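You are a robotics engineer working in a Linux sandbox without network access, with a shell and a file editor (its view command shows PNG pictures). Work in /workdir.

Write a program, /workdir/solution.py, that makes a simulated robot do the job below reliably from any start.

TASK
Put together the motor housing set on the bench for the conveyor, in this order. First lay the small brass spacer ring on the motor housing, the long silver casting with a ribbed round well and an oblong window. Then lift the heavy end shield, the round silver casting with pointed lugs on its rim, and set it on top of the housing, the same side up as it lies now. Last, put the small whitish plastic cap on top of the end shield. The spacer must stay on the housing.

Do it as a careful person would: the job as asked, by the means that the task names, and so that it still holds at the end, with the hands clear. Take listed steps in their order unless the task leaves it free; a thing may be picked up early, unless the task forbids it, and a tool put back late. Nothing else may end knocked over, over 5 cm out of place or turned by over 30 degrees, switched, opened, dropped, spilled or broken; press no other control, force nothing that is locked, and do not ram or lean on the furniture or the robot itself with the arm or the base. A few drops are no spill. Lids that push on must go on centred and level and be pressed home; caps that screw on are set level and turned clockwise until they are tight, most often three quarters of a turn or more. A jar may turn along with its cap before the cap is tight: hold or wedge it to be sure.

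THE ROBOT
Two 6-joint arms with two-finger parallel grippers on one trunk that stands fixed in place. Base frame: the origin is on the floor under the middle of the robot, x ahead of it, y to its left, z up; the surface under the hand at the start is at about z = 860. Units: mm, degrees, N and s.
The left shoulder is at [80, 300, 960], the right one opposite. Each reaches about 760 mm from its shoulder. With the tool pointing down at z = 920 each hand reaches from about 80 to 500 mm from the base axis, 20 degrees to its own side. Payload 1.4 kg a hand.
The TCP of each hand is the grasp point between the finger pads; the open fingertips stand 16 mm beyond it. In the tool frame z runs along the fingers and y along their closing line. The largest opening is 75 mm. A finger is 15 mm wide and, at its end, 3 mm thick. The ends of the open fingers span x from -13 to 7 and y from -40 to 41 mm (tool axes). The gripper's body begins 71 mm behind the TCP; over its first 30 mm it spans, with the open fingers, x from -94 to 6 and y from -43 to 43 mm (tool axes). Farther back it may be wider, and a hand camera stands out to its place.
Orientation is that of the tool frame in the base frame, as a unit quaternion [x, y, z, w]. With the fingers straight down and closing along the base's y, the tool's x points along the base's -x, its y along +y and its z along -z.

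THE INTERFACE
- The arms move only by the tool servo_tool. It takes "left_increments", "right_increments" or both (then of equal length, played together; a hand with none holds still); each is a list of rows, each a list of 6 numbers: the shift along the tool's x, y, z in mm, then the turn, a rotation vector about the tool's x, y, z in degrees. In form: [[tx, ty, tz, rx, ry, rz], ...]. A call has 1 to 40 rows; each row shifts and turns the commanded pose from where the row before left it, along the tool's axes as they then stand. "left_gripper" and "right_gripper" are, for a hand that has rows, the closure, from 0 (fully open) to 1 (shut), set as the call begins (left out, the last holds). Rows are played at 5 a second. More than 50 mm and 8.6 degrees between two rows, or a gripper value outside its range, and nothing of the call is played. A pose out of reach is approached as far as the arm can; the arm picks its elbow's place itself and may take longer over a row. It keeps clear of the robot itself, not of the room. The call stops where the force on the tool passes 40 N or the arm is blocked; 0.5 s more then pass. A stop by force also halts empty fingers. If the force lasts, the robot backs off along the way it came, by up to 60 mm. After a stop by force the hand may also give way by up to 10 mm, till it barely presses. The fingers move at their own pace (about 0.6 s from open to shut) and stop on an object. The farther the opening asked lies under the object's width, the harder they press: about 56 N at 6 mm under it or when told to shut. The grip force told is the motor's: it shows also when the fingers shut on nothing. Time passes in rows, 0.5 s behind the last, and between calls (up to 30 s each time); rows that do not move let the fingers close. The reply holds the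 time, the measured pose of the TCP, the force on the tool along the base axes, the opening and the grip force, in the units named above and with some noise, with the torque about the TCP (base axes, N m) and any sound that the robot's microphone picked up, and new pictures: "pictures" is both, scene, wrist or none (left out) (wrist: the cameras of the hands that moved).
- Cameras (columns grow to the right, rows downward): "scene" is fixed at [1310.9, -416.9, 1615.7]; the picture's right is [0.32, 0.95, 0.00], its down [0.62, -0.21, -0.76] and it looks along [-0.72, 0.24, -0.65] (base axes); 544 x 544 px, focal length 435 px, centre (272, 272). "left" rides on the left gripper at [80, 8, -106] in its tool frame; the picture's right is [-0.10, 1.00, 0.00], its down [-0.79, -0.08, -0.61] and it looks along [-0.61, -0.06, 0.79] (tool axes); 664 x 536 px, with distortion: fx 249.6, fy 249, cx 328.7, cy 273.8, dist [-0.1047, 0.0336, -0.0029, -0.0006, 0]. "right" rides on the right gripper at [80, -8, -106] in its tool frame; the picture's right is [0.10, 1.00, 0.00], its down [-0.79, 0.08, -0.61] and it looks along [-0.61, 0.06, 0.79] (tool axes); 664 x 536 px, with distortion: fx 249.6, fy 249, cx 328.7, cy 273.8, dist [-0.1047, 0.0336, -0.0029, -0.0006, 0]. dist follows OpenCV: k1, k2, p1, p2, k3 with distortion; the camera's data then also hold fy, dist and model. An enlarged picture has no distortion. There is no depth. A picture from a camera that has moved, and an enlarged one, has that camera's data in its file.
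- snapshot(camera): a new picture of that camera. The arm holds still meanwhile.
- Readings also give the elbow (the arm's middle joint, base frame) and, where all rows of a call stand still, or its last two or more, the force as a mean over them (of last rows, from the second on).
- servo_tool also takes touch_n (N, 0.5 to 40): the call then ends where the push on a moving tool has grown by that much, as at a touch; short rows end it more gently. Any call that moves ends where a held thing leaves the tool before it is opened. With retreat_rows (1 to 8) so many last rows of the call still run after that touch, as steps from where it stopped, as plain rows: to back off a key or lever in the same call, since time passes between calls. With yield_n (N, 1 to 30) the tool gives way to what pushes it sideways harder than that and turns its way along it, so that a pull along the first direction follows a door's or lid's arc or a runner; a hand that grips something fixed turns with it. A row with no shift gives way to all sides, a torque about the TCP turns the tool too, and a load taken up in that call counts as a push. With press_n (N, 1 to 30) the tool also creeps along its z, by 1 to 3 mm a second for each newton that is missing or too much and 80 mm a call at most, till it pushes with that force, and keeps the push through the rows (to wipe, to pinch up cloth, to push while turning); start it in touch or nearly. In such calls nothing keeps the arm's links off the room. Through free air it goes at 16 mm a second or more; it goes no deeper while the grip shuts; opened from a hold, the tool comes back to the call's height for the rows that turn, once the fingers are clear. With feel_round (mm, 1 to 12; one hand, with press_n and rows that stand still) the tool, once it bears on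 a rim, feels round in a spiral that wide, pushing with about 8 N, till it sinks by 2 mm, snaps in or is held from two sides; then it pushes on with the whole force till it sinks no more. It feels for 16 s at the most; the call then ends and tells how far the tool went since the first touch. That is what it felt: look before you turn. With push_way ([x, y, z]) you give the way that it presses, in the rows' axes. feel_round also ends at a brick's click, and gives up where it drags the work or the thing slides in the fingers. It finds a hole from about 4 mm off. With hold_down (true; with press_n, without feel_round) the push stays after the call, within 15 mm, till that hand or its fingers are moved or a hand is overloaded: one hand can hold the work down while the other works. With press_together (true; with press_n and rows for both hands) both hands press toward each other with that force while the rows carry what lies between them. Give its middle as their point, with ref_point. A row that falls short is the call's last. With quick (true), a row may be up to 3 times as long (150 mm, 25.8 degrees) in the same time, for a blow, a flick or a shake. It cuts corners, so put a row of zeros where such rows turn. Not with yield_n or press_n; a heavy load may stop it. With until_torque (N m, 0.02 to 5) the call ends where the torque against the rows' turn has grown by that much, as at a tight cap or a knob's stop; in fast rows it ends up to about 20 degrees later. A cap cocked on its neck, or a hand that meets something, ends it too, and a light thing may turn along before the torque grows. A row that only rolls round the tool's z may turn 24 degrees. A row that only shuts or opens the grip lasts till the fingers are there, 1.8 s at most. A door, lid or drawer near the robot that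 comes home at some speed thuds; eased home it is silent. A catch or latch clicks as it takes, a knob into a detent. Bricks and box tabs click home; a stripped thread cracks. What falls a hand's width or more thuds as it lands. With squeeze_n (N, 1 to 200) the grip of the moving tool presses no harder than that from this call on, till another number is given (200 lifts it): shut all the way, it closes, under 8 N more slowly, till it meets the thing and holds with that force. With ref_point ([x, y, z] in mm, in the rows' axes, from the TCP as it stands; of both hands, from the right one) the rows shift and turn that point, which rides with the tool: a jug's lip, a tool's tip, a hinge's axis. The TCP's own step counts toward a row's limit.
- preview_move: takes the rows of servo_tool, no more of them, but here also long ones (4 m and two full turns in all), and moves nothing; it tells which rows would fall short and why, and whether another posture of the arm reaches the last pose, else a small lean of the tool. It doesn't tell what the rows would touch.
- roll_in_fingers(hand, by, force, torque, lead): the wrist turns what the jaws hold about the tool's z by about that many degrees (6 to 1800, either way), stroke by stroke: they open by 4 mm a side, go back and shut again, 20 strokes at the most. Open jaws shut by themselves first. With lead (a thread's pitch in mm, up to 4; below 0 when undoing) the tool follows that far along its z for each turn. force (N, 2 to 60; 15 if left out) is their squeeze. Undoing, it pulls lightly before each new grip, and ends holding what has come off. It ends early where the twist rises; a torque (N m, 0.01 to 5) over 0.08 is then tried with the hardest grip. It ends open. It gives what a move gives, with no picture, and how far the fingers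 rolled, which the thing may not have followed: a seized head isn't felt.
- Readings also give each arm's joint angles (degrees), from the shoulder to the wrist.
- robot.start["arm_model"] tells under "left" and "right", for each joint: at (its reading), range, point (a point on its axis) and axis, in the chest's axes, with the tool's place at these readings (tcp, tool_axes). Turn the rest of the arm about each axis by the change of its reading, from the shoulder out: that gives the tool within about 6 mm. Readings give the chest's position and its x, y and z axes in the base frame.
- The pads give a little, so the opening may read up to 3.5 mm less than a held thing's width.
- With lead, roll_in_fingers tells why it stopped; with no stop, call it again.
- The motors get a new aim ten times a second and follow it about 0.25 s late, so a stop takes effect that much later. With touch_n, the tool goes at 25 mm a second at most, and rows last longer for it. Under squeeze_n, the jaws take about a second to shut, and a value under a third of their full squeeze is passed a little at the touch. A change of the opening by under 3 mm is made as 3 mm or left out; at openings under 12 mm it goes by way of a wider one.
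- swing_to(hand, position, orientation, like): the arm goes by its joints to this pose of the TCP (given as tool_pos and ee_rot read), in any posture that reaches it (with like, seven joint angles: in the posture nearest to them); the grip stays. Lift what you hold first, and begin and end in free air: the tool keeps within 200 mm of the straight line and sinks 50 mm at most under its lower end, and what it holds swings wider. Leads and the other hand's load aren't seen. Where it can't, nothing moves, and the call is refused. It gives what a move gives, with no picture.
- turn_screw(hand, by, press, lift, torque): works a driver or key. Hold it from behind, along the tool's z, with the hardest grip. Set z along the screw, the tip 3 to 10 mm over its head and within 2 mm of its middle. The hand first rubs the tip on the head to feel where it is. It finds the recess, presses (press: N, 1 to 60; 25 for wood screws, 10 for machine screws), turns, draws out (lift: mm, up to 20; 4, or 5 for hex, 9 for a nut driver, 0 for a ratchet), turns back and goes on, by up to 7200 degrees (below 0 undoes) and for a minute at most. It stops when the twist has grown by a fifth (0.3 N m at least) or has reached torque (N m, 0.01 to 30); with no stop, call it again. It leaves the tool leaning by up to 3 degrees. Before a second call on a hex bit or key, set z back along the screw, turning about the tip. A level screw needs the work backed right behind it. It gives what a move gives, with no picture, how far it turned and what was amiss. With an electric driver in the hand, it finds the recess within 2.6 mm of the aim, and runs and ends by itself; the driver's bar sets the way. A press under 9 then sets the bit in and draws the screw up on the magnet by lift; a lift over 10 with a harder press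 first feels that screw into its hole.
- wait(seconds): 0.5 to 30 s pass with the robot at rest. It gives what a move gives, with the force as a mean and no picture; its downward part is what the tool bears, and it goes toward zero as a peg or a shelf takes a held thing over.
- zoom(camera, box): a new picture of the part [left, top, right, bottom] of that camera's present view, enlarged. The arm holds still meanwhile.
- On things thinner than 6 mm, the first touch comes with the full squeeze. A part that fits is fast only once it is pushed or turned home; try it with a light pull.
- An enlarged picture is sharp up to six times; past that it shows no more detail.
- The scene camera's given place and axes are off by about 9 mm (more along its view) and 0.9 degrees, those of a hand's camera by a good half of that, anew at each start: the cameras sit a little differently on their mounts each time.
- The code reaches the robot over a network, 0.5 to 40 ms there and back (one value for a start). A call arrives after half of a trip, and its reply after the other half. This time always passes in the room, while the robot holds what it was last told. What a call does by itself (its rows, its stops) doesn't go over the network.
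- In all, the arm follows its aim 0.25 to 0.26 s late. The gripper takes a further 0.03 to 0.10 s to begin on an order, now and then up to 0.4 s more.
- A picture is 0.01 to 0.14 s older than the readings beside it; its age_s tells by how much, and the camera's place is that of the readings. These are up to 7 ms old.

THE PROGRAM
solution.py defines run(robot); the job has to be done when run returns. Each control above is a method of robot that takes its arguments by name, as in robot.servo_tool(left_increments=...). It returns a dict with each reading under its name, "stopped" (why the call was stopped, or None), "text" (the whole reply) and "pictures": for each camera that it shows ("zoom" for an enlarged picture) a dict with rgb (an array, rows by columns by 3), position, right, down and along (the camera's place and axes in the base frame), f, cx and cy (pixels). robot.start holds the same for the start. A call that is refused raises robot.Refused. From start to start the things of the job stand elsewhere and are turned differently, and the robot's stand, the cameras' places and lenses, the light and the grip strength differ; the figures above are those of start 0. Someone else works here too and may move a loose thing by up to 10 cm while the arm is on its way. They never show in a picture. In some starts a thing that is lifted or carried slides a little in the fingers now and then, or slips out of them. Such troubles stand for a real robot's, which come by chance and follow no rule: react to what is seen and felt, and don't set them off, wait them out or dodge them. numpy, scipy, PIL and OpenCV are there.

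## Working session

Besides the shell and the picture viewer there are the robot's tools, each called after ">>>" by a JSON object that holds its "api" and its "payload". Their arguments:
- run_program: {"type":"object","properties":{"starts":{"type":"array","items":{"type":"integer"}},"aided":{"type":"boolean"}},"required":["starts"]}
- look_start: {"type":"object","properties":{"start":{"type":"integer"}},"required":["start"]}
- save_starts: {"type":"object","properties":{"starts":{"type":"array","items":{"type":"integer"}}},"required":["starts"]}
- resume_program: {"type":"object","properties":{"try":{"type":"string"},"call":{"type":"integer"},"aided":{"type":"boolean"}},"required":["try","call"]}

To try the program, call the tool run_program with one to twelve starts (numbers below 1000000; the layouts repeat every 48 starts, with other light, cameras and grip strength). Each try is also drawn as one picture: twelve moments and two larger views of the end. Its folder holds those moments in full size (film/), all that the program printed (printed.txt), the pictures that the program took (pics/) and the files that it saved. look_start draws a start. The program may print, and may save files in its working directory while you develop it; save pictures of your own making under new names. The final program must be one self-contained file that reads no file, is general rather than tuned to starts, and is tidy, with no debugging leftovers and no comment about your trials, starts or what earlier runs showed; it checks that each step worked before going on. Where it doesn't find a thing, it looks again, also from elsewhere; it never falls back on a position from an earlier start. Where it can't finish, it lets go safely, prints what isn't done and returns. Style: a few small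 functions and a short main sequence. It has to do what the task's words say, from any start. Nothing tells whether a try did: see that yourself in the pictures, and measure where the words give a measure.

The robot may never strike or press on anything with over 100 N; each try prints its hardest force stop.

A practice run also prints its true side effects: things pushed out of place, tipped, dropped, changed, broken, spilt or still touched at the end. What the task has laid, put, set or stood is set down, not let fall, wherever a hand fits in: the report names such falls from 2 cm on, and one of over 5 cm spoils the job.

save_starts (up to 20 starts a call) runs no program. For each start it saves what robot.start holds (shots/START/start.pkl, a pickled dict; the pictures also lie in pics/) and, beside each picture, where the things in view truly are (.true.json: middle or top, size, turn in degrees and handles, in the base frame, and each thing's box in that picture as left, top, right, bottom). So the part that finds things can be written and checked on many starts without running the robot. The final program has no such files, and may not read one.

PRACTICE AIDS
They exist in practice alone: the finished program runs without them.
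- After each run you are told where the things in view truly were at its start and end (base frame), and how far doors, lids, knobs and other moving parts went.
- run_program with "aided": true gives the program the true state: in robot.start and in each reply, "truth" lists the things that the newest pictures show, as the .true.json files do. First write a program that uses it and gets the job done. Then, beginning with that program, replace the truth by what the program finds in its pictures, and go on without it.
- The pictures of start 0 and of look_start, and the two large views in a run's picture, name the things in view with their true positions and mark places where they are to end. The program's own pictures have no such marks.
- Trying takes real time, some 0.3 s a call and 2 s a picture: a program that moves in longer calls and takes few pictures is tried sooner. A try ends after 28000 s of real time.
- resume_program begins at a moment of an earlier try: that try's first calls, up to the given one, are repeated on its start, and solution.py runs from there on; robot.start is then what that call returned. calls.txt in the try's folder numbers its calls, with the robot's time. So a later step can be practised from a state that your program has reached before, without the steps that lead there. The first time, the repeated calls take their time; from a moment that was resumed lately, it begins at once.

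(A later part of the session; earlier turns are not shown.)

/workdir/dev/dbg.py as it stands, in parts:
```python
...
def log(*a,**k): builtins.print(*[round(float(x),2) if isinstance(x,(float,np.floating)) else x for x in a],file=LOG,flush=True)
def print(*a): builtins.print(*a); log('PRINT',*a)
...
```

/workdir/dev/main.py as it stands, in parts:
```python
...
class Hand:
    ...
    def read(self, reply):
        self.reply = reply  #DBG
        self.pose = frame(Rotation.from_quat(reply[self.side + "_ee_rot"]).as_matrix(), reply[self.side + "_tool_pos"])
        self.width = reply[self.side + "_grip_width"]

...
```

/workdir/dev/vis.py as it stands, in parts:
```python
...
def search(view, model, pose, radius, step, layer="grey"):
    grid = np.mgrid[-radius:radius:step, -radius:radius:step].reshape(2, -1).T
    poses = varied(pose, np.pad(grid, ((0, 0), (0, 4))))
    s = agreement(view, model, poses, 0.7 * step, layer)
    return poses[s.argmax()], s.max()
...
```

```bash
cd /workdir && cat dev/lg.sh; grep -h "t=30[0-9]\.\|t=31[0-7]\." runs/050_start42/log.txt | sed 's/ff \[[^]]*\]//' | cut -c1-200; echo; grep -h "t=49[0-9]\.\|t=50[0-9]\." runs/050_start186/log.txt | sed 's/ff \[[^]]*\]//'| cut -c1-200; echo; dev/lg.sh 050_start138 "PLAN cap" 1 22 200;  dev/lg.sh 050_start234 "PLAN cap" 1 22 200
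```

```text
#!/bin/bash
# lg.sh run_startN pattern k nlines
awk -v k=$3 "/$2/{n++} n>=k" /workdir/runs/$1/log.txt | sed 's/rot \[[^]]*\] ff \[[^]]*\]//; s/dq \[[^]]*\]//; s/  */ /g' | cut -c1-${5:-190} | head -${4:-30}
  t=303.0 l  goal [736.  317.9 928.8] err [1.1 0.1 4.9] rot [-0.  -0.4  0.2]  lag 11 dq [-0.2  1.1 -0.7  0.7 -0.2 -0. ] F [-15.5, -0.2, -0.7] w 75.0 g 0.1 
  t=303.8 l  goal [736.  317.9 928.8] err [ 2.3  1.1 -1.6] rot [-0.  -0.5  0.4]  lag 11 dq [-0.2  0.9 -0.5  1.3 -0.5  0.5] F [-6.2, 0.9, 0.4] w 75.0 g 0.1 
  t=304.5 l  goal [736.  317.9 928.8] err [0.4 0.8 0.7] rot [ 0.1 -0.   0. ]  lag 5 dq [-0.3 -0.2 -0.5  1.  -0.5  0.4] F [16.4, 2.3, 2.4] w 75.0 g 0.1 
  t=306.8 l grip goal [736.  318.2 928.4] err [0. 0. 0.] rot [0. 0. 0.]  lag 6 dq [-0.3  0.  -1.2  1.5 -0.   0.2] F [9.0, -0.3, 0.3] w 62.0 g 0.1 
  t=308.7 l  goal [755.3 314.5 894.8] err [ 7.8  5.3 29.3] rot [-0.3 -4.1  0.8]  lag 40 dq [-0.8  2.7 -0.7  3.4  0.1  0.6] F [-4.0, 0.2, 2.1] w 61.7 g 0.1 
  t=311.1 l grip goal [752.  315.9 891. ] err [0. 0. 0.] rot [0. 0. 0.]  lag 7 dq [-0.4  1.1 -1.4  0.6 -0.4  0.4] F [1.6, -0.3, 1.2] w 40.6 g 0.2 
  t=313.6 l grip goal [753.5 313.6 890.5] err [0. 0. 0.] rot [0. 0. 0.]  lag 5 dq [-0.2  0.6 -0.8  0.7 -0.4  0.2] F [5.6, 0.2, 1.9] w 34.7 g 12.5 
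  t=315.1 l  goal [755.3 314.5 925.8] err [-16.5  -3.4 -18.7] rot [-0.4  3.5 -0.4]  lag 24 dq [ 0.  -0.8 -1.4 -1.2 -0.1  0.4] F [-33.2, -2.1, -7.2] w 34.7 g 12.5 
  t=317.3 l  goal [638.8 361.1 993. ] err [-5.5 -1.6 -3.8] rot [-0.3  2.  -0.1]  lag 4 dq [ 0.1 -0.6  0.8 -1.4 -0.4  0.4] F [10.0, 1.3, 3.2] w 34.7 g 12.6 

  t=492.9 l  goal [737.  319.8 930.3] err [-2.4  1.7  4.7] rot [-0. -0. -0.]  lag 11 dq [ 0.4  0.5  0.9 -0.4 -0.4  0.1] F [-18.3, -1.2, -2.6] w 75.0 g 0.2 
  t=493.7 l  goal [737.  319.8 930.3] err [0.9 0.1 3.1] rot [ 0.2 -0.4  0.3]  lag 12 dq [ 0.3  0.3  1.2 -0.2 -0.6  0.1] F [3.3, 0.7, 3.5] w 75.0 g 0.0 
  t=494.4 l  goal [737.  319.8 930.3] err [0.5 0.6 2.4] rot [-0.  -0.2  0.2]  lag 13 dq [ 0.4  0.1  1.7 -0.4 -0.9  0.3] F [-10.0, -0.6, -0.8] w 75.0 g 0.1 
  t=495.2 l  goal [737.  319.8 930.3] err [ 0.6  2.4 -4.5] rot [ 0.1 -0.  -0.1]  lag 11 dq [ 0.1 -0.1  1.6 -0.1 -0.6  0.2] F [-6.6, 0.3, 0.9] w 75.0 g 0.1 
  t=497.5 l grip goal [735.6 320.7 919.4] err [0. 0. 0.] rot [0. 0. 0.]  lag 4 dq [ 0.3 -0.1  0.7  0.1 -0.7  0.2] F [3.5, 1.0, 0.4] w 61.9 g 0.1 
  t=499.3 l  goal [756.4 316.3 896.3] err [3.2 5.7 9.7] rot [-0.5 -1.5  1.2]  lag 22 dq [-0.4  0.6  1.1  1.2 -0.4  0.9] F [-8.9, 0.0, 5.5] w 61.6 g 0.0 
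  t=501.6 l grip goal [756.7 318.3 890.4] err [0. 0. 0.] rot [0. 0. 0.]  lag 7 dq [-0.  -0.5  1.1  0.5 -0.8  0.4] F [-1.1, 1.6, -0.6] w 40.7 g 0.3 
  t=506.0 l grip goal [756.  317.1 894.3] err [0. 0. 0.] rot [0. 0. 0.]  lag 9 dq [ 0.  -0.1  1.1  0.1 -0.6  0.2] F [-1.9, -0.2, 1.3] w 0.0 g 0.1 
  t=507.5 l  goal [756.4 316.3 927.3] err [-6.  -4.1  8.4] rot [-0.  -1.2 -0.5]  lag 7 dq [ 0.3 -0.4  1.1  0.6 -0.5  0.3] F [0.3, 0.3, -1.7] w 0.0 g 0.0 
  t=509.7 l  goal [750.4 312.2 935.7] err [-1.9 -3.6  3.5] rot [ 0.   0.4 -0.4]  lag 3 dq [ 0.3 -0.7  1.1 -0.9 -0.6  0.3] F [0.0, 0.2, -0.8] w 0.0 g 0.0 

PLAN cap 120.98 left 56 -10.7 -2.66 [763.4 308.7 860. ] [669.8 109.5 986. ]
 t=475.2 l goal [ 654.7 327.8 1037.8] err [-0.3 -8.7 -5.9] lag 6 F [-9.4, -1.2, -3.3] w 74.7 g 0.1 
 t=476.5 l goal [699.5 319.9 972.8] err [ 1.6 -2.2 -1.6] lag 4 F [-14.1, -0.4, -3.5] w 74.7 g 0.0 
 t=477.2 l goal [699.5 319.9 972.8] err [ 1.7 0.1 -0.7] lag 5 F [5.1, 1.1, 0.5] w 74.7 g 0.1 
 LOC 45 cap from [560. 347. 966.] at [766.2 316.5 895. ] d [ 2.8 7.8 15. ] lean 3.41 yaw 0.02 score 0.57 hub 0.66 [0.57, 0.21, 0.08, 0.04, 0.07, 0.57, 0.35]
CLOSE cap 85 play [ 0.7 1.6 -0. ] shift [ 0.9 8.7 13.3] corr [-1.9 0.9 -1.7]
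 t=480.9 l goal [731.4 323.2 941. ] err [-2.4 2.1 -2.7] lag 5 F [-16.0, -2.4, -1.4] w 74.7 g 0.0 
 t=481.6 l goal [731.4 323.2 941. ] err [1.7 0.2 3.2] lag 7 F [-13.0, -1.3, -2.4] w 74.7 g 0.0 
 t=482.3 l goal [731.4 323.2 941. ] err [-1.3 -0.7 -4.5] lag 3 F [13.7, 0.9, 1.9] w 74.7 g 0.0 
 t=483.1 l goal [731.4 323.2 941. ] err [ 3.2 1.5 12.1] lag 2 F [12.4, 0.5, 1.8] w 74.7 g 0.1 
PRINT Trying again: the arm did not get to its place.
 t=485.0 l goal [ 660.9 337.6 1060. ] err [-0.1 0.4 -0.7] lag 5 F [3.6, 0.0, 0.0] w 74.7 g 0.0 
 t=491.6 l goal [ 100.8 531.5 1166.8] err [-5.7 -5.4 3. ] lag 4 F [0.1, -0.8, -6.8] w 74.7 g 0.1 
 LOC 46 end shield from [ 153. 583. 1797.] at [675.9 104. 976.4] d [ 6.1 -5.6 -9.6] lean 1.8 yaw -20.53 score 0.74 hub 0.78 [0.75, 0.22, 0.23, 0.18, 0.2, 0.75, 0.18]
 LOC 47 cap from [ 153. 583. 1797.] at [824.3 331. 859.6] d [ 60.9 22.3 -20.4] lean 1.95 yaw -0.01 score 0.68 hub 0.83 [0.68, 0.22, 0.03, 0.05, 0.05, 0.67, 0.22]
OFF cap [ 139.9 226.9 -106. ]
 TRUTH [('cap', [806.0, 343.0, 870.0], 91.0, 0), ('shield', [670.0, 119.0, 962.0], -21.0, 0), ('housing', [713.0, 120.0, 899.0], -179.0, 0)]
 t=501.0 l goal [ 367.9 83.6 1107.4] err [ 0.6 -8. -3.9] lag 2 F [-4.1, 3.8, -5.6] w 74.7 g 0.1 
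 t=509.8 l goal [ 100.8 531.5 1166.8] err [-3.7 -7.3 -0.2] lag 6 F [2.0, 2.2, 3.7] w 74.7 g 0.1 
stopover inf [ 480. -120. 860.] direct inf
PLAN cap inf left 24 -62.78 -62.66 [809.7 336.5 860. ] [669.8 109.5 986. ]
PRINT Trying again: the cap cannot be brought to its place.
PLAN cap 124.95 left 56 -10.62 -2.49 [761.9 307.6 860. ] [672.4 106.8 986. ]
 t=439.3 l goal [ 653.3 326.8 1037.8] err [ 4. -0.9 -1.4] lag 5 F [0.2, 0.0, 1.5] w 75.0 g 0.1 
 t=440.6 l goal [698.1 318.9 972.8] err [ 0.7 0.7 -0.2] lag 6 F [-12.9, -0.9, -3.4] w 75.0 g 0.0 
 LOC 46 cap from [571. 347. 969.] at [766.7 313. 895.1] d [ 4.7 5.4 15.1] lean 3.52 yaw -0.0 score 0.59 hub 0.69 [0.59, 0.22, 0.09, 0.09, 0.06, 0.59, 0.35]
CLOSE cap 85 play [-0.2 3.1 -0. ] shift [ 1. 5.2 11.8] corr [-3.7 -0.2 -3.3]
 t=444.3 l goal [730.1 318.6 939.6] err [ 0.8 -0.1 0. ] lag 8 F [-15.2, -1.2, -2.3] w 75.0 g 0.2 
 LOC 47 cap from [603. 347. 935.] at [764.2 314.2 894.7] d [-2.5 1.2 -0.4] lean 2.35 yaw -0.0 score 0.53 hub 0.58 [0.53, 0.02, 0.22, 0.03, 0.02, 0.53, 0.15]
CLOSE cap 40 play [-0.2 1.9 0. ] shift [0. 1.3 2. ] corr [-1.2 -0.1 -0.9]
 t=447.5 l goal [738.4 318.4 929.6] err [-0.6 0.7 -2.6] lag 7 F [-13.9, 0.0, -2.1] w 75.0 g 0.2 
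 t=448.5 l goal [738.4 318.4 929.6] err [1.1 1.4 3.5] lag 10 F [8.8, 0.4, 1.0] w 75.0 g 0.0 
 t=449.2 l goal [738.4 318.4 929.6] err [ 0.1 0.5 -4.3] lag 12 F [16.9, 1.5, 1.6] w 75.0 g 0.1 
 t=449.9 l goal [738.4 318.4 929.6] err [ 0.4 -1. 12. ] lag 8 F [-12.3, -2.0, 0.1] w 75.0 g 0.1 
PRINT Trying again: the arm did not get to its place.
 t=452.1 l goal [ 657.3 332.2 1060. ] err [-0.8 1.9 -5.4] lag 10 F [10.1, 0.9, 3.3] w 75.0 g 0.0 
 t=458.4 l goal [ 100.8 531.5 1166.8] err [ 0.4 0.5 -2.8] lag 7 F [-0.7, 1.8, 0.5] w 75.0 g 0.0 
 LOC 48 end shield from [ 132. 513. 1819.] at [681. 100.3 972.8] d [ 8.6 -6.4 -13.2] lean 0.82 yaw -24.5 score 0.76 hub 0.83 [0.78, 0.27, 0.27, 0.17, 0.25, 0.78, 0.23]
 LOC 49 cap from [ 132. 513. 1819.] at [782.6 300.9 849.2] d [ 20.7 -6.7 -30.8] lean 0.82 yaw 0.0 score 0.66 hub 0.79 [0.66, 0.21, 0.04, 0.05, 0.07, 0.66, 0.21]
 LOC 50 cap from [ 132. 513. 1819.] at [424. 300.7 760.5] d [ 24. 30.7 -119.5] lean 11.71 yaw 0.5 score 0.07 hub 0.06 [0.07, 0.07, 0.06, 0.06, 0.06, 0.06, 0.06]
 LOC 51 cap from [ 132. 513. 1819.] at [545.2 53.9 833.7] d [145.2 33.9 -46.3] lean 9.99 yaw -0.32 score 0.06 hub 0.08 [0.06, 0.06, 0.04, 0.06, 0.06, 0.06, 0.03]
 LOC 52 cap from [ 132. 513. 1819.] at [384.1 655.6 887.9] d [-15.9 135.6 7.9] lean 10.62 yaw 0.12 score 0.1 hub 0.1 [0.09, 0.09, 0.08, 0.1, 0.06, 0.07, 0.08]
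 LOC 53 cap from [ 132. 513. 1819.] at [783.2 300.7 848.4] d [133.2 30.7 -31.6] lean 1.36 yaw 0.01 score 0.56 hub 0.69 [0.56, 0.2, 0.17, 0.14, 0.17, 0.56, 0.15]
 LOC 54 cap from [ 132. 513. 1819.] at [672.2 -73.7 870.8] d [ 22.2 -93.7 -9.2] lean 14.78 yaw -0.88 score 0.2 hub 0.13 [0.17, 0.14, 0.11, 0.16, 0.11, 0.2, 0.14]
```

```bash
cd /workdir && cat > dev/g2.py <<'EOF'
import glob,re,ast,numpy as np
n=0
for d in sorted(glob.glob('/workdir/runs/0[345]*_start*')):
    try: L=open(d+'/log.txt').read().split('\n')
    except: continue
    if not any('PLAN cap' in l for l in L): continue
    n+=1
    last={}; ev=[]
    for l in L:
        if l.startswith('PRINT Trying'): ev.append(l[20:60])
        if 'grip' in l and ' g ' in l and float(re.search(r' w ([\d.]+)',l)[1])<50: ev.append('grip')
        if l.startswith('   TRUTH'):
            for name,c,yaw,tilt in ast.literal_eval(l[9:]):
                if name in('cap','spacer'):
                    c=np.array(c)
                    if name in last and np.linalg.norm(c-last[name][0])>30 and 'grip' not in ev[last[name][1]:]:
                        r=lambda c:min(np.hypot(c[0]-60,c[1]-300),np.hypot(c[0]-60,c[1]+300))
                        print(d[-12:],name,last[name][0][:2],'->',c[:2],'r %.0f -> %.0f'%(r(last[name][0]),r(c)))
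                    last[name]=(c,len(ev))
print(n)
EOF
python3 dev/g2.py
```

```text
/036_start14 cap [610. 269.] -> [559. 251.] r 551 -> 501
s/036_start2 spacer [527. 199.] -> [472. 196.] r 478 -> 425
s/036_start3 spacer [518. 122.] -> [582. 166.] r 491 -> 539
/037_start19 spacer [373. 494.] -> [380. 411.] r 368 -> 339
/037_start20 spacer [500. 385.] -> [426. 441.] r 448 -> 392
s/037_start7 spacer [462.  86.] -> [415.  27.] r 455 -> 448
s/037_start9 spacer [371.  45.] -> [413.  -9.] r 402 -> 457
/038_start28 cap [674. 322.] -> [631. 380.] r 614 -> 577
/038_start30 spacer [502. 374.] -> [451. 412.] r 448 -> 407
/039_start36 spacer [432. 400.] -> [458. 339.] r 385 -> 400
/039_start38 cap [709. 329.] -> [682. 375.] r 650 -> 627
/039_start39 spacer [472. 151.] -> [438. 191.] r 438 -> 393
/039_start41 spacer [473. 247.] -> [397. 225.] r 416 -> 345
/039_start43 spacer [488. 201.] -> [478. 282.] r 439 -> 418
/040_start24 spacer [371. 431.] -> [350. 372.] r 337 -> 299
/040_start46 spacer [518. 291.] -> [451. 219.] r 458 -> 399
/040_start47 spacer [384. 254.] -> [478. 245.] r 327 -> 422
/041_start49 spacer [461. 270.] -> [515. 244.] r 402 -> 458
/041_start52 cap [608. 263.] -> [616. 316.] r 549 -> 556
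/041_start56 spacer [326. 177.] -> [398. 136.] r 293 -> 376
/042_start36 spacer [432. 400.] -> [479. 313.] r 385 -> 419
/042_start61 spacer [538. 296.] -> [598. 348.] r 478 -> 540
/042_start66 spacer [550. 378.] -> [538. 287.] r 496 -> 478
/042_start67 cap [570. 562.] -> [650. 534.] r 573 -> 635
/046_start79 spacer [428.  91.] -> [469.  33.] r 423 -> 488
048_start110 spacer [540. 363.] -> [537. 293.] r 484 -> 477
048_start111 spacer [448. 127.] -> [387. 150.] r 425 -> 360
048_start125 cap [382.  94.] -> [436. 112.] r 382 -> 420
/048_start42 spacer [464. 333.] -> [467. 267.] r 405 -> 408
/048_start75 spacer [435.  24.] -> [393. -33.] r 466 -> 427
050_start116 spacer [500. 385.] -> [413. 371.] r 448 -> 360
050_start116 spacer [639.  33.] -> [656.  65.] r 638 -> 641
050_start129 spacer [460. 251.] -> [434. 157.] r 403 -> 400
050_start138 cap [760. 315.] -> [806. 343.] r 700 -> 747
050_start234 spacer [464. 333.] -> [554. 373.] r 405 -> 499
108
```

```bash
cd /workdir && dev/lg.sh 050_start116 "PLAN shield" 1 75 215 | grep -v "LOC" | grep -v "w 7[45]\.[0-9] g 0" | head -48
```

```text
PLAN shield 57.84 right gap 238 tilt 48.0 steps 25 end [ 580. -202.2 953.6]
mount right [ 8.4 9.6 -2.8] 0.74
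CLOSE end shield 85 play [-3.5 2.3 -0.5] shift [ 8.6 -11. 9.8] corr [-3.3 -5.1 -0.3]
CLOSE end shield 40 play [-3.2 2.3 0.2] shift [-1.1 0.8 1.7] corr [-1.5 -2. -0.4]
 t=128.5 r grip goal [ 628. -288.8 915.1] err [0. 0. 0.] lag 8 F [-2.8, -0.4, 2.6] w 45.2 g 52.5 
 t=135.3 r goal [ 610.3 -92.9 1004.3] err [-1.2 -2.9 3.5] lag 9 F [-1.6, -2.4, 1.6] w 44.1 g 47.2 
 TRUTH [('spacer', [639.0, 33.0, 923.0], -131.0, 0), ('shield', [585.0, -217.0, 931.0], -167.0, 17), ('housing', [687.0, 29.0, 899.0], -178.0, 0)]
 t=137.5 r goal [ 609.1 -95.8 1007.8] err [ 0.1 -0.2 0.5] lag 5 F [2.8, 0.9, 2.9] w 44.1 g 46.7 
 t=139.7 r goal [ 609.2 -96. 1008.3] err [-0.1 0. -0.2] lag 4 F [-1.5, -1.5, 0.5] w 44.1 g 47.0 
OFF shield [ -63.6 -245.2 33.7] 18.62
 TRUTH [('spacer', [639.0, 33.0, 923.0], -131.0, 0), ('cap', [599.0, 230.0, 870.0], -124.0, 0), ('shield', [585.0, -217.0, 931.0], -167.0, 17), ('housing', [687.0, 29.0, 899.0], -178.0, 0)]
PLAN shield 28.61 right gap 56 tilt 52.0 steps 21 end [637.2 33.7 986. ]
CLOSE end shield 85 play [-0.2 2.4 -1.9] shift [ 7.3 -10.4 22.3] corr [-3.4 -2.3 -2.5]
CLOSE end shield 40 play [ 0.2 2.3 -1.6] shift [-1.9 -0.7 0.8] corr [-1.7 -0.6 -1.1]
 t=162.2 r grip goal [ 530.2 -344. 928. ] err [0. 0. 0.] lag 5 F [-1.7, 1.1, 2.0] w 55.1 g 52.3 
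 t=166.0 r goal [ 556.5 -275.8 1005.2] err [-0.7 8.3 -7. ] lag 43 F [-5.6, -2.9, -6.1] w 54.7 g 51.7 
 t=167.3 r goal [ 561.3 -262.4 1005.2] err [-3.4 2.9 -8.1] lag 35 F [-7.0, -5.6, -4.6] w 54.7 g 51.0 
 t=168.7 r goal [ 566.1 -249.1 1005.2] err [-2.1 3.9 -8.6] lag 26 F [-6.1, -4.8, -3.1] w 54.7 g 51.5 
 t=170.0 r goal [ 571. -235.7 1005.2] err [-3.8 -2.2 -8.9] lag 30 F [-7.5, -7.4, -3.4] w 54.7 g 51.1 
 t=171.4 r goal [ 575.8 -222.4 1005.2] err [-2.2 0.6 -9. ] lag 30 F [-5.7, -6.6, -2.6] w 54.7 g 51.0 
 t=172.7 r goal [ 580.6 -209. 1005.2] err [-2. -2.7 -9.2] lag 33 F [-7.4, -6.7, -2.7] w 54.7 g 51.2 
 t=174.1 r goal [ 578.6 -190.6 1005.2] err [ -2.1 -2.6 -10.1] lag 31 F [-5.2, -8.0, -2.9] w 54.7 g 51.4 
 t=175.4 r goal [ 576.8 -172. 1005.2] err [ -2.6 -5.2 -10.7] lag 36 F [-8.5, -8.4, -4.3] w 54.7 g 51.6 
 t=176.8 r goal [ 575. -153.1 1005.2] err [ -4.9 -7.3 -10.6] lag 42 F [-9.0, -10.8, -3.3] w 54.7 g 52.3 
 t=178.1 r goal [ 573.3 -134.1 1005.2] err [ -8.9 -18.2 -4.9] lag 58 F [-12.8, -15.6, -2.1] w 55.1 g 52.3 
 t=179.3 r goal [ 573.3 -134.1 1005.2] err [ -8.7 -17.5 -4.6] lag 74 F [-10.5, -15.2, 1.3] w 55.1 g 52.8 
 t=180.4 r goal [ 573.3 -134.1 1005.2] err [ -8.4 -14.1 -4.6] lag 84 F [-11.5, -16.5, -0.4] w 55.1 g 52.5 
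 t=181.6 r goal [ 573.3 -134.1 1005.2] err [ -7.5 -12.2 -4.4] lag 91 F [-12.3, -16.4, 0.4] w 55.1 g 52.0 
 t=182.9 r goal [ 571.7 -114.8 1005.2] err [ -8.5 -16.6 -2.3] lag 94 F [-13.4, -17.2, -1.1] w 55.1 g 51.9 
 t=184.1 r goal [ 571.7 -114.8 1005.2] err [ -6.5 -12.8 -3. ] lag 93 F [-3.9, -10.9, 3.7] w 55.1 g 52.2 
 t=185.4 r goal [ 570.3 -95.3 1005.2] err [ -7.3 -16.7 -3.8] lag 95 F [-10.5, -17.3, -1.6] w 55.1 g 52.2 
 t=186.6 r goal [ 570.3 -95.3 1005.2] err [ -6.7 -13.5 -4.6] lag 95 F [-15.1, -21.4, -3.4] w 54.7 g 51.8 
 t=187.7 r goal [ 570.3 -95.3 1005.2] err [ -6.6 -13.6 -4.5] lag 95 F [-10.3, -16.5, -0.1] w 54.7 g 51.8 
 t=188.8 r goal [ 570.3 -95.3 1005.2] err [ -6.6 -13.5 -4.5] lag 96 F [-10.3, -17.4, -0.4] w 54.7 g 51.7 
 t=190.0 r goal [ 570.3 -95.3 1005.2] err [ -6.5 -13.4 -4.4] lag 96 F [-5.2, -13.2, 2.3] w 54.7 g 52.0 
 t=191.2 r goal [ 570.3 -95.3 1005.2] err [ -6.5 -13.3 -4.4] lag 96 F [-5.2, -13.8, 3.1] w 54.7 g 51.7 
 t=192.3 r goal [ 570.3 -95.3 1005.2] err [ -6.6 -13.2 -4.4] lag 96 F [-6.3, -14.0, 3.4] w 54.7 g 51.7 
 t=193.4 r goal [ 570.3 -95.3 1005.2] err [ -6.1 -12.1 -4.9] lag 95 F [-5.7, -13.5, 1.2] w 54.7 g 51.7 
 TRUTH [('spacer', [656.0, 65.0, 923.0], -134.0, 0), ('shield', [627.0, -9.0, 966.0], -170.0, 2), ('housing', [705.0, 60.0, 899.0], 179.0, 0)]
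 t=195.7 r goal [ 564.2 -107.4 1000.3] err [-0.5 -6.7 -2.2] lag 9 F [4.3, 3.1, 2.8] w 55.1 g 51.7 
 t=197.9 r goal [ 563.7 -114.1 998.1] err [-0.4 -0.7 -2.2] lag 3 F [-6.5, -5.7, -2.0] w 55.1 g 51.3 
OFF shield [-19.2 -34.4 67. ] 1.08
 TRUTH [('spacer', [656.0, 66.0, 923.0], -134.0, 0), ('shield', [626.0, -10.0, 962.0], -170.0, 0), ('housing', [705.0, 60.0, 899.0], 179.0, 0)]
PLAN shield 30.87 right gap 56 tilt 52.0 steps 3 end [637.2 33.7 986. ]
CLOSE end shield 85 play [-4.2 1.2 4. ] shift [-2.5 10.9 8. ] corr [-0.8 -1.9 -0.2]
```

View /workdir/runs/050_start116/film.png

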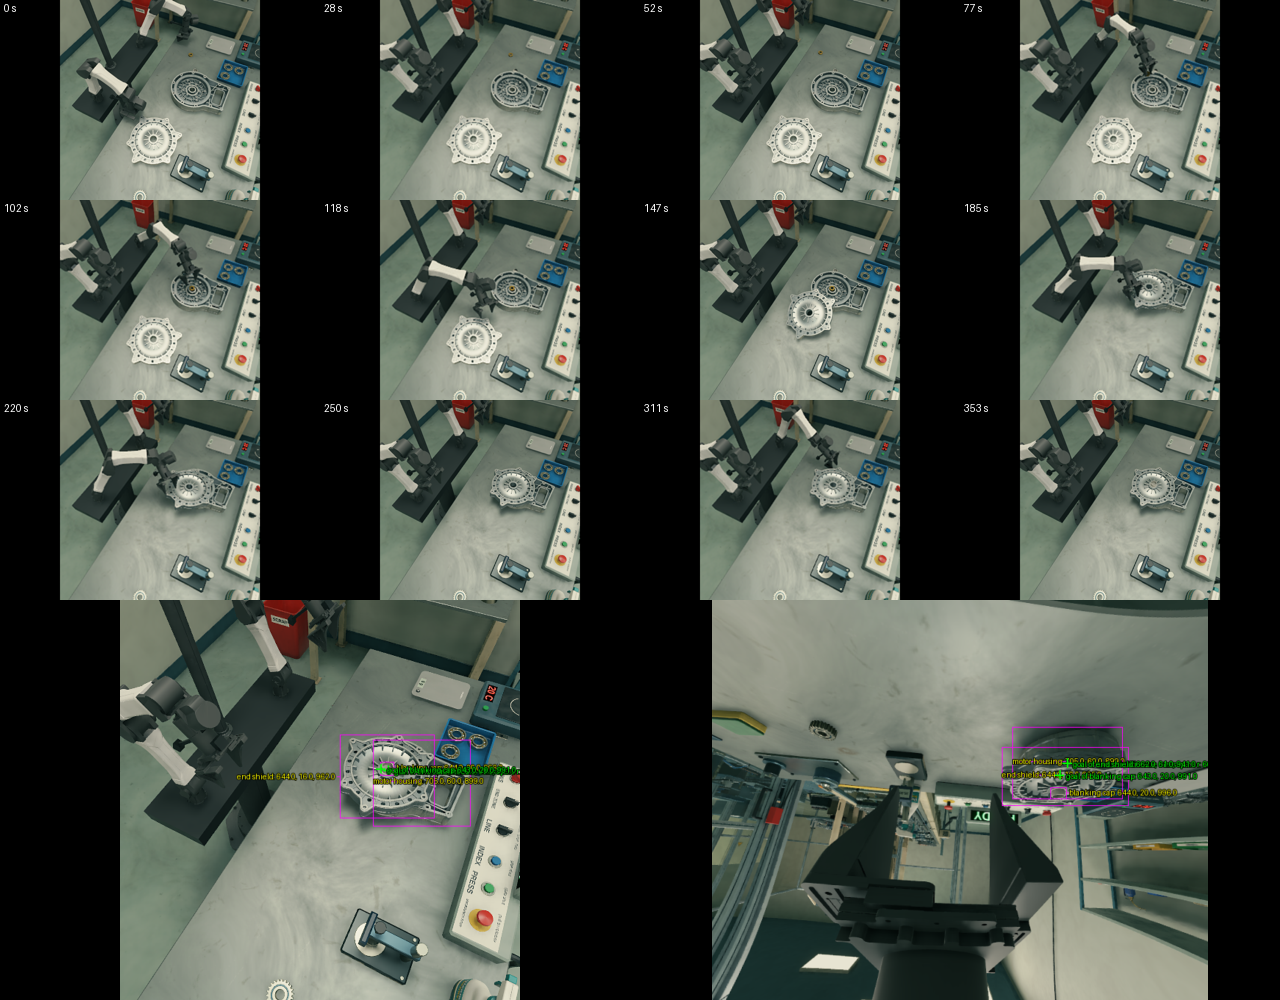

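```bash
cd /workdir && cat > dev/g3.py <<'EOF'
import glob,re,ast,sys,numpy as np
vec=lambda s:np.array(s.split(),float)
rows=[]
for d in sorted(sum((glob.glob(f'/workdir/runs/{r}_start*') for r in sys.argv[1:]),[])):
    try: L=open(d+'/log.txt').read().split('\n')
    except: continue
    H=[];S=[]
    ez=[];eh=[];ff=[];on=False
    for l in L:
        if l.startswith('   TRUTH'):
            for name,c,yaw,tilt in ast.literal_eval(l[9:]):
                if name=='housing': H.append((np.array(c),yaw))
                if name=='shield': S.append((np.array(c),yaw,tilt))
        if l.startswith('PLAN shield'): on='986.' in l
        if l.startswith('PLAN cap'): on=False
        m=re.search(r'goal \[(.*?)\] err \[(.*?)\].*ff \[(.*?)\]',l)
        if on and m and 'grip' not in l:
            f=vec(m[3])
            if np.hypot(*f[:2])>1: e=vec(m[2]); ez.append(e[2]); eh.append(np.hypot(*e[:2])); ff.append(np.hypot(*f[:2]))
    if H and ez:
        y=np.radians(H[-1][1]); well=H[-1][0][:2]+43*np.array([np.cos(y),np.sin(y)]); y=np.radians(S[-1][1]); c=S[-1][0][:2]+np.array([[np.cos(y),-np.sin(y)],[np.sin(y),np.cos(y)]])@[3,-3]
        rows.append((np.linalg.norm(H[-1][0]-H[0][0]),d[-12:],np.linalg.norm(c-well),np.median(ez),min(ez),max(ez),max(eh),max(ff),len(ez)))
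for r in sorted(rows)[::-1][:14]: print('housing %.0f %s final off %.0f  ez med %.0f (%.0f..%.0f) eh %.0f ff %.1f n %d'%r)
a=np.array([r[2:] for r in rows]); print(len(rows),'mean',a.mean(0).round(1),'sd',a.std(0).round(1)); print(np.sort(a[:,0]).round()[-12:]); print(np.percentile(a[:,1],[0,10,25,50,75,90,100]))
EOF
python3 dev/g3.py 038 039 040 041 042 048 050
```

```text
housing 36 050_start116 final off 48  ez med -5 (-11..0) eh 20 ff 11.0 n 28
housing 8 /048_start79 final off 10  ez med -1 (-3..0) eh 23 ff 11.4 n 24
housing 5 /038_start31 final off 5  ez med -2 (-3..1) eh 24 ff 11.5 n 22
housing 2 /042_start61 final off 9  ez med -1 (-4..2) eh 28 ff 9.1 n 21
housing 1 050_start234 final off 8  ez med 1 (-0..3) eh 8 ff 7.6 n 15
housing 1 050_start138 final off 4  ez med 2 (-3..4) eh 8 ff 7.4 n 18
housing 1 048_start125 final off 12  ez med -1 (-3..2) eh 8 ff 7.5 n 13
housing 1 048_start110 final off 8  ez med 3 (-13..6) eh 9 ff 8.1 n 14
housing 1 /050_start90 final off 10  ez med 2 (0..5) eh 8 ff 8.5 n 18
housing 1 /048_start90 final off 14  ez med 2 (-0..4) eh 7 ff 7.3 n 17
housing 1 /048_start42 final off 10  ez med 2 (-1..3) eh 8 ff 8.3 n 17
housing 1 /042_start62 final off 7  ez med 3 (-8..7) eh 10 ff 8.0 n 14
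housing 1 /041_start51 final off 1  ez med 3 (2..5) eh 7 ff 6.3 n 15
housing 1 /041_start49 final off 4  ez med 8 (-25..15) eh 17 ff 8.1 n 19
83 mean [ 8.3 -0.1 -2.8  2.1  8.3  6.9 15.4] sd [5.6 2.9 4.1 2.5 4.1 1.2 3.1]
[12. 12. 13. 13. 13. 13. 13. 14. 15. 15. 17. 48.]
[-7.8   -4.44  -1.6    0.15   1.875  3.07   8.1  ]
```

```bash
cd /workdir && grep -l "Cell(" dev/e*.py; cat dev/e12.py; dev/lg.sh 048_start79 "PLAN shield" 3 70 215 | grep -v "LOC" | grep -v "w 7[45]\.[0-9] g 0" | head -30; dev/lg.sh 042_start61 "PLAN shield" 2 70 215 | grep -v "LOC" | grep -v "w 7[45]\.[0-9] g 0" | head -28
```

```text
def hinge(S,phi,ang):
    E=S@frame(rot('z',phi),[0,0,0]);H=E@frame(np.eye(3),[-145,0,-48])
    return H@frame(rot('y',-ang),[0,0,0])@np.linalg.inv(H)
def run(robot):
    A=Hand(robot,'right');L=Hand(robot,'left');s=robot.start
    h=thing(s,'housing');w=np.array(h['centre'])+43*np.array([np.cos(np.radians(h['yaw'])),np.sin(np.radians(h['yaw'])),0])
    A.go(up(A.T,1010-A.T[2,3]),30)
    L.go(up(L.T,1005-L.T[2,3]),30)
    P=where(robot)+[0,0,24]
    az=bearing('right',P);u=rot('z',az)[:,0]
    A.fly(pose('right',P-u*130+[0,0,150],26),grip=0);A.calibrate()
    v=A.look();c,R,q,_=best_fit(v,SHIELD,P);S=frame(R,c);print(c,q)
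    ax=np.arange(-200,200,.5);X,Y=np.meshgrid(ax,-ax)
    o=v.sample(v.project(np.stack([X,Y,0*X-5],-1)@R.T+c),v.rgb);cv2.imwrite('ortho.png',o[:,:,::-1])
    phi=105
    G=at(S@frame(rot('z',phi-90),[0,0,0]),30,[-4,122,-15])
    A.fly(up(G,60));A.go(up(G,40));A.settle(up(G,40))
    A.go(G,6,learn=0);scene_zoom(robot,G[:3,3],100)
    A.grip(1,8);rec(A,'grip');A.way[:]=0;G=A.T.copy()
    A.follow([hinge(S,phi,k*.1)@G for k in range(1,9)],load=10.5,learn=0);rec(A,'ramp')
    for a in (0,7,14,21):
        A.follow([hinge(S,phi,a+k)@G for k in range(1,8)],learn=0);rec(A,'raise');tru(robot,'shield')
    scene_zoom(robot,P,260)
    e=rot('z',phi)[:,0]
    L.fly(pose("left",[400,80,1030],60));L.fly(pose("left",[400,50,945],62,0,-65));L.look();L.look([100,50,560,421])
    L.go(up(L.T,100));L.fly(pose('left',[300,300,1220],45))
    for a in (28,21,14,7):
        A.follow([hinge(S,phi,a-k)@G for k in range(1,8)],learn=0);rec(A,'lower');tru(robot,'shield')
    A.follow([G]*8,load=0,learn=0);rec(A,'down');A.grip(0,6);A.go(up(G,50),8,learn=0);tru(robot,'shield')
PLAN shield 27.94 right gap 238 tilt 36.0 steps 21 end [589.1 -84.7 986. ]
CLOSE end shield 85 play [ 2. 5.7 -3.3] shift [ -1.2 -26.8 7.9] corr [-8.6 -1.3 -7.4]
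CLOSE end shield 40 play [ 2.5 5.7 -2.7] shift [-1.5 -1.6 2.7] corr [-3.3 0.1 -2.8]
 t=169.0 r grip goal [ 553.5 -491.1 921.6] err [0. 0. 0.] lag 10 F [-1.7, 0.0, 1.4] w 43.2 g 50.1 
 t=172.8 r goal [ 556.5 -412.5 996.4] err [ 3.3 4.6 -0.1] lag 34 F [6.4, -6.9, -2.5] w 43.2 g 49.0 
 t=174.2 r goal [ 557.5 -397.4 996.4] err [-0. -0.5 -1. ] lag 29 F [5.1, -7.1, -0.1] w 43.2 g 48.7 
 t=175.5 r goal [ 558.5 -382.3 996.4] err [-1.2 -2.1 -1.8] lag 29 F [4.9, -7.4, 0.4] w 42.8 g 48.6 
 t=176.8 r goal [ 559.5 -367.2 996.4] err [ 1.1 5.6 -1.9] lag 23 F [5.1, -3.9, 1.0] w 42.8 g 49.0 
 t=178.2 r goal [ 560.5 -352.2 996.4] err [-1.5 -3.7 -1.8] lag 29 F [4.7, -6.9, 0.8] w 42.8 g 48.4 
 t=179.6 r goal [ 561.4 -337.1 996.4] err [ 0.2 4.8 -1.9] lag 23 F [4.4, -4.3, 0.4] w 42.8 g 48.3 
 t=180.9 r goal [ 565.7 -321.2 996.4] err [-2. -1.6 -3. ] lag 26 F [-7.2, -6.1, -2.9] w 42.8 g 48.3 
 t=182.2 r goal [ 569.9 -305.3 996.4] err [-0.2 -1.9 -2.6] lag 27 F [-6.6, -5.2, -2.9] w 42.8 g 48.0 
 t=183.6 r goal [ 574.2 -289.4 996.4] err [ -3.1 -15.2 -2.8] lag 42 F [-8.2, -10.4, -2.4] w 42.8 g 48.4 
 t=184.8 r goal [ 574.2 -289.4 996.4] err [ -3. -14.1 -1.7] lag 52 F [2.4, -13.3, 1.8] w 42.8 g 48.2 
 t=186.1 r goal [ 578.4 -273.4 996.4] err [ 1.7 -22.5 -0.5] lag 68 F [-10.9, -15.0, -4.2] w 42.8 g 47.3 
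 t=187.2 r goal [ 578.4 -273.4 996.4] err [ 1.6 -20.8 0.3] lag 82 F [-2.2, -16.5, -1.9] w 42.8 g 46.9 
 t=188.4 r goal [ 578.4 -273.4 996.4] err [ 1. -8.4 -1. ] lag 84 F [1.1, -13.4, 2.5] w 42.8 g 46.9 
 t=189.7 r goal [ 582.7 -257.4 996.4] err [ 0.1 21.4 -1.8] lag 55 F [-5.3, -8.7, -3.6] w 42.5 g 44.4 
 t=190.9 r goal [ 582.7 -257.4 996.4] err [ 0.5 23.1 -0.5] lag 37 F [4.5, -2.4, 1.4] w 42.1 g 44.7 
 t=192.0 r goal [ 582.7 -257.4 996.4] err [ 0.6 22.3 -0.6] lag 25 F [1.3, -0.8, -0.4] w 42.1 g 44.6 
 t=193.2 r goal [ 582.7 -257.4 996.4] err [ 0.7 19.4 -0.7] lag 16 F [0.7, 0.4, -0.8] w 42.1 g 44.4 
 t=194.3 r goal [ 582.7 -257.4 996.4] err [ 0.8 17.4 -0.7] lag 10 F [3.5, 1.7, -0.2] w 42.1 g 44.7 
 t=195.5 r goal [ 582.7 -257.4 996.4] err [ 0.7 16. -0.5] lag 16 F [4.6, 3.0, 1.3] w 42.1 g 44.4 
 t=196.6 r goal [ 582.7 -257.4 996.4] err [ 0.6 15. -1. ] lag 24 F [-3.3, 4.3, -3.5] w 42.1 g 44.3 
 t=198.0 r goal [ 586.9 -241.3 996.4] err [-3. 0.5 -2.2] lag 16 F [-7.0, -0.8, -2.9] w 42.1 g 44.5 
 t=199.1 r goal [ 586.9 -241.3 996.4] err [-3. 1. -1.1] lag 20 F [5.1, 0.2, 2.0] w 42.1 g 44.9 
 t=200.3 r goal [ 586.9 -241.3 996.4] err [-2.7 0.3 -1.6] lag 22 F [-6.2, -0.1, -2.9] w 42.1 g 44.6 
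 TRUTH [('spacer', [583.0, -95.0, 923.0], -105.0, 0), ('shield', [580.0, -108.0, 962.0], 31.0, 0), ('housing', [628.0, -91.0, 899.0], -177.0, 0)]
 t=202.5 r goal [ 584.2 -241. 994.8] err [-0.6 2.5 0.2] lag 5 F [3.7, 1.1, -0.5] w 42.1 g 44.7 
 t=204.6 r goal [ 583.6 -238.5 995. ] err [-0.2 0.9 -0.2] lag 5 F [-0.5, -0.4, -3.3] w 42.1 g 44.5 
PLAN shield 20.0 right gap 56 tilt 40.0 steps 21 end [557.3 63. 986. ]
CLOSE end shield 85 play [ 1.4 2.5 -2.5] shift [ 5.6 10.5 6.8] corr [-3.1 -1. -2.7]
CLOSE end shield 40 play [ 1.5 2.5 -2.3] shift [ 0.2 -0.7 0.6] corr [-1.8 -0.1 -1.3]
 t=154.8 r grip goal [ 517.4 -306.6 916.1] err [0. 0. 0.] lag 5 F [-1.6, -0.4, 2.2] w 55.2 g 53.6 
 t=158.5 r goal [ 530.1 -233. 993.2] err [-3.4 3.8 -3.4] lag 40 F [-5.3, -5.3, -6.7] w 54.9 g 52.3 
 t=159.8 r goal [ 532.1 -218.7 993.2] err [-4.4 -1.4 -3.7] lag 37 F [-5.8, -6.2, -4.6] w 54.9 g 51.6 
 t=161.2 r goal [ 534.2 -204.5 993.2] err [-2.3 2.2 -3.8] lag 31 F [-3.7, -5.8, -2.6] w 54.9 g 51.4 
 t=162.5 r goal [ 536.3 -190.2 993.2] err [-2.6 0.1 -3.9] lag 33 F [-5.5, -6.7, -3.2] w 54.9 g 51.4 
 t=163.8 r goal [ 538.4 -175.9 993.2] err [-1.6 2. -3.7] lag 32 F [-5.6, -5.8, -3.3] w 54.9 g 51.6 
 t=165.1 r goal [ 540.5 -161.7 993.2] err [-1.1 -0.5 -3.8] lag 33 F [-4.0, -6.4, -3.5] w 54.9 g 51.4 
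 t=166.4 r goal [ 538.6 -144.9 993.2] err [-2.6 -3.3 -3.8] lag 34 F [-5.4, -7.5, -3.5] w 54.9 g 51.7 
 t=167.8 r goal [ 536.8 -128.1 993.2] err [-0.7 -4.8 -3.6] lag 38 F [-6.1, -8.4, -4.0] w 54.9 g 52.0 
 t=169.1 r goal [ 534.9 -111.2 993.2] err [ -3.2 -14.4 -3.7] lag 51 F [-8.1, -13.5, -2.9] w 54.9 g 52.0 
 t=170.4 r goal [533.1 -94.3 993.2] err [ -4. -27.8 -2.6] lag 74 F [-9.3, -18.5, -1.5] w 54.9 g 52.1 
 t=171.5 r goal [533.1 -94.3 993.2] err [-0. 3.2 -0.8] lag 67 F [0.5, -6.4, -1.9] w 54.6 g 50.2 
 t=172.9 r goal [531.3 -77.3 993.2] err [ 2. 10.2 -0.8] lag 54 F [-6.8, -10.4, -3.7] w 54.6 g 50.1 
 t=174.2 r goal [529.5 -60.2 993.2] err [ 1.4 6.8 -0.4] lag 50 F [-5.6, -9.2, -2.2] w 54.6 g 50.0 
 t=175.3 r goal [529.5 -60.2 993.2] err [ 1.6 6.3 -0.4] lag 44 F [-2.3, -7.5, -1.8] w 54.6 g 50.1 
 t=176.4 r goal [529.5 -60.2 993.2] err [ 1.9 6.9 -0.2] lag 39 F [-1.8, -4.8, -2.0] w 54.6 g 49.2 
 t=177.5 r goal [529.5 -60.2 993.2] err [1.8 6.4 0.1] lag 34 F [1.0, -1.4, -1.6] w 54.6 g 50.3 
 t=178.7 r goal [529.5 -60.2 993.2] err [ 1.8 6.1 -0. ] lag 31 F [1.8, -1.0, -1.6] w 54.6 g 49.6 
 t=179.8 r goal [529.5 -60.2 993.2] err [ 1.9 5.8 -0. ] lag 27 F [1.1, -2.0, -2.8] w 54.6 g 49.2 
 t=180.9 r goal [529.5 -60.2 993.2] err [2. 5.5 0.1] lag 24 F [-1.2, -2.4, -4.4] w 54.6 g 49.9 
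 t=182.0 r goal [529.5 -60.2 993.2] err [2. 5.1 0.1] lag 23 F [-4.1, -3.2, -7.2] w 54.6 g 49.3 
 TRUTH [('spacer', [563.0, 87.0, 923.0], 63.0, 0), ('shield', [557.0, 68.0, 962.0], -153.0, 0), ('housing', [519.0, 82.0, 899.0], 0.0, 0)]
 t=184.2 r goal [531.5 -55.1 993.3] err [ 0.7 -2.3 -0.5] lag 12 F [-4.2, -3.2, -5.4] w 54.6 g 49.3 
 t=186.3 r goal [532.2 -57.4 992.8] err [ 0.5 -1.2 0.4] lag 11 F [6.2, 4.7, 0.6] w 54.6 g 50.2 
OFF shield [-5.7 -8.6 67. ] 0.69
```

```bash
cd /workdir && grep -n "correction\|PLAN shield\|LOC.*housing" runs/050_start116/log.txt | cut -c1-170; grep -n -B6 "PLAN shield 28.61" runs/050_start116/log.txt | cut -c1-120; grep -n " 14[0-9]\.\| 15[0-3]\." runs/050_start116/calls.txt; grep -n "correction\|PLAN shield" runs/048_start79/log.txt | cut -c1-170; grep -n -B6 "PLAN shield 27.94" runs/048_start79/log.txt | cut -c1-120;  grep -n " 15[0-9]\." runs/048_start79/calls.txt
```

```text
5: LOC 1 housing from [ 744. -628. 1882.] at [661.2  35.6 924.6] d [ 91.2 -24.4   5.6] lean 1.11 yaw -178.67 score 0.81 hub 0.91 [0.93, 0.2, 0.21, 0.18, 0.12, 0.93, 0.21]
8: LOC 2 housing from [ 333.  193. 1168.] at [637.1  33.6 915.4] d [-23.7  -6.   -3.6] lean 2.1 yaw -177.62 score 0.67 hub 0.83 [0.84, 0.24, 0.18, 0.22, 0.2, 0.84, 0.84]
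10: LOC 3 housing from [ 744. -628. 1882.] at [661.2  34.9 925.6] d [ 0.5 -4.6  6.6] lean 0.8 yaw -178.64 score 0.81 hub 0.91 [0.93, 0.19, 0.21, 0.16, 0.16, 0.93, 0.21]
11:correction [-24.2  -1.3  -6.6]
23: LOC 15 housing from [ 720. -629. 1876.] at [637.2  33.5 919.3] d [ 0.1 -0.1  0.3] lean 0.95 yaw -178.63 score 0.82 hub 0.9 [0.93, 0.21, 0.21, 0.15, 0.14, 0.93, 0.1]
37: LOC 19 housing from [ 720. -629. 1876.] at [637.2  33.5 919.3] d [ 0.  -0.2  0.3] lean 0.96 yaw -178.65 score 0.82 hub 0.9 [0.93, 0.15, 0.18, 0.2, 0.13, 0.93, 0.14]
63: LOC 24 housing from [ 466.  144. 1045.] at [640.7  29.4 918. ] d [ 3.5 -4.2 -1. ] lean 1.96 yaw -177.7 score 0.6 hub 0.78 [0.8, 0.22, 0.22, 0.21, 0.19, 0.8, 0.8]
69: LOC 25 housing from [ 502.  124. 1005.] at [642.   29.1 918.4] d [ 1.3 -0.3  0.5] lean 1.87 yaw -177.47 score 0.59 hub 0.79 [0.79, 0.28, 0.2, 0.15, 0.2, 0.79, 0.2]
81: LOC 27 housing from [ 720. -629. 1876.] at [637.2  33.4 919.4] d [ 0.  -0.2  0.4] lean 0.96 yaw -178.64 score 0.75 hub 0.88 [0.8, 0.19, 0.17, 0.26, 0.16, 0.8, 0.12]
86: LOC 30 housing from [ 720. -629. 1876.] at [637.2  33.6 919.2] d [ 0.  -0.1  0.2] lean 0.92 yaw -178.63 score 0.76 hub 0.88 [0.8, 0.17, 0.16, 0.25, 0.17, 0.8, 0.14]
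89:PLAN shield 57.84 right gap 238 tilt 48.0 steps 25 end [ 580.  -202.2  953.6]
113:PLAN shield 28.61 right gap 56 tilt 52.0 steps 21 end [637.2  33.7 986. ]
156:PLAN shield 30.87 right gap 56 tilt 52.0 steps 3 end [637.2  33.7 986. ]
107-  t=142.0 r grip goal [ 609.   -96.1 1008. ] err [0. 0. 0.] rot [0. 0. 0.] ff [0. 0. 0.] lag 4 dq [ 0.1  0.7 -0.6  0
108-  t=143.9 r  goal [ 580.8  -88.8 1053. ] err [ 0.7 -0.  -3.2] rot [-0.2  0.2 -0.1] ff [0. 0. 0.] lag 11 dq [ 0.2 -0.
109-  t=146.5 r  goal [ 295.1 -300.  1166.8] err [-0.8  0.9  0.7] rot [ 0.1 -0.2  0.1] ff [0. 0. 0.] lag 3 dq [-0.4 -0.3
110- LOC 33 end shield from [ 720. -629. 1876.] at [ 571.8 -206.6  942.1] d [ -6.8  -1.5 -15.3] lean 18.62 yaw -167.68 s
111-OFF shield [ -63.6 -245.2   33.7] 18.62
112-   TRUTH [('spacer', [639.0, 33.0, 923.0], -131.0, 0), ('cap', [599.0, 230.0, 870.0], -124.0, 0), ('shield', [585.0,
113:PLAN shield 28.61 right gap 56 tilt 52.0 steps 21 end [637.2  33.7 986. ]
113:113 142.0 s servo_tool
114:114 143.9 s servo_tool
115:115 146.5 s servo_tool
116:116 146.5 s zoom
117:117 147.5 s snapshot
118:118 150.4 s servo_tool
119:119 151.8 s servo_tool
120:120 152.8 s wait
121:121 152.8 s snapshot
11:correction [ -0.2  10.2 -16.2]
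66:PLAN shield 41.93 right gap 56 tilt 36.0 steps 25 end [ 564.2 -326.1  953.6]
87:PLAN shield 18.15 right gap 238 tilt 36.0 steps 21 end [589.1 -84.7 986. ]
108:PLAN shield 27.94 right gap 238 tilt 36.0 steps 21 end [589.1 -84.7 986. ]
152:PLAN shield 20.9 right gap 238 tilt 40.0 steps 1 end [589.1 -84.7 986. ]
102-  t=145.2 r grip goal [ 566.4 -488.9 1051.8] err [0. 0. 0.] rot [0. 0. 0.] ff [0. 0. 0.] lag 4 dq [ 0.1 -0.3 -0.2  0
103-  t=147.2 r  goal [ 534.9 -489.  1096.8] err [ 0.7 -0.2 -2.4] rot [ 0.  -0.  -0.4] ff [0. 0. 0.] lag 9 dq [-0.2 -0.4
104-  t=151.1 r  goal [ 295.1 -300.  1166.8] err [-1.1 -0.1  1.8] rot [-0.2 -0.3 -0.8] ff [0. 0. 0.] lag 3 dq [-0.2 -0.2
105- LOC 25 end shield from [1321. -495. 1520.] at [ 555.3 -339.7  944.5] d [-6.3 -1.8 -7.3] lean 17.94 yaw 27.63 score 
106-OFF shield [ -24.8 -256.8   32.3] 17.94
107-   TRUTH [('spacer', [583.0, -104.0, 923.0], -103.0, 0), ('cap', [658.0, 246.0, 870.0], 171.0, 0), ('shield', [559.0
108:PLAN shield 27.94 right gap 238 tilt 36.0 steps 21 end [589.1 -84.7 986. ]
105:105 151.1 s servo_tool
106:106 151.2 s zoom
107:107 152.1 s snapshot
108:108 156.5 s servo_tool
109:109 157.8 s servo_tool
110:110 158.6 s servo_tool
111:111 159.6 s wait
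112:112 159.7 s snapshot
```

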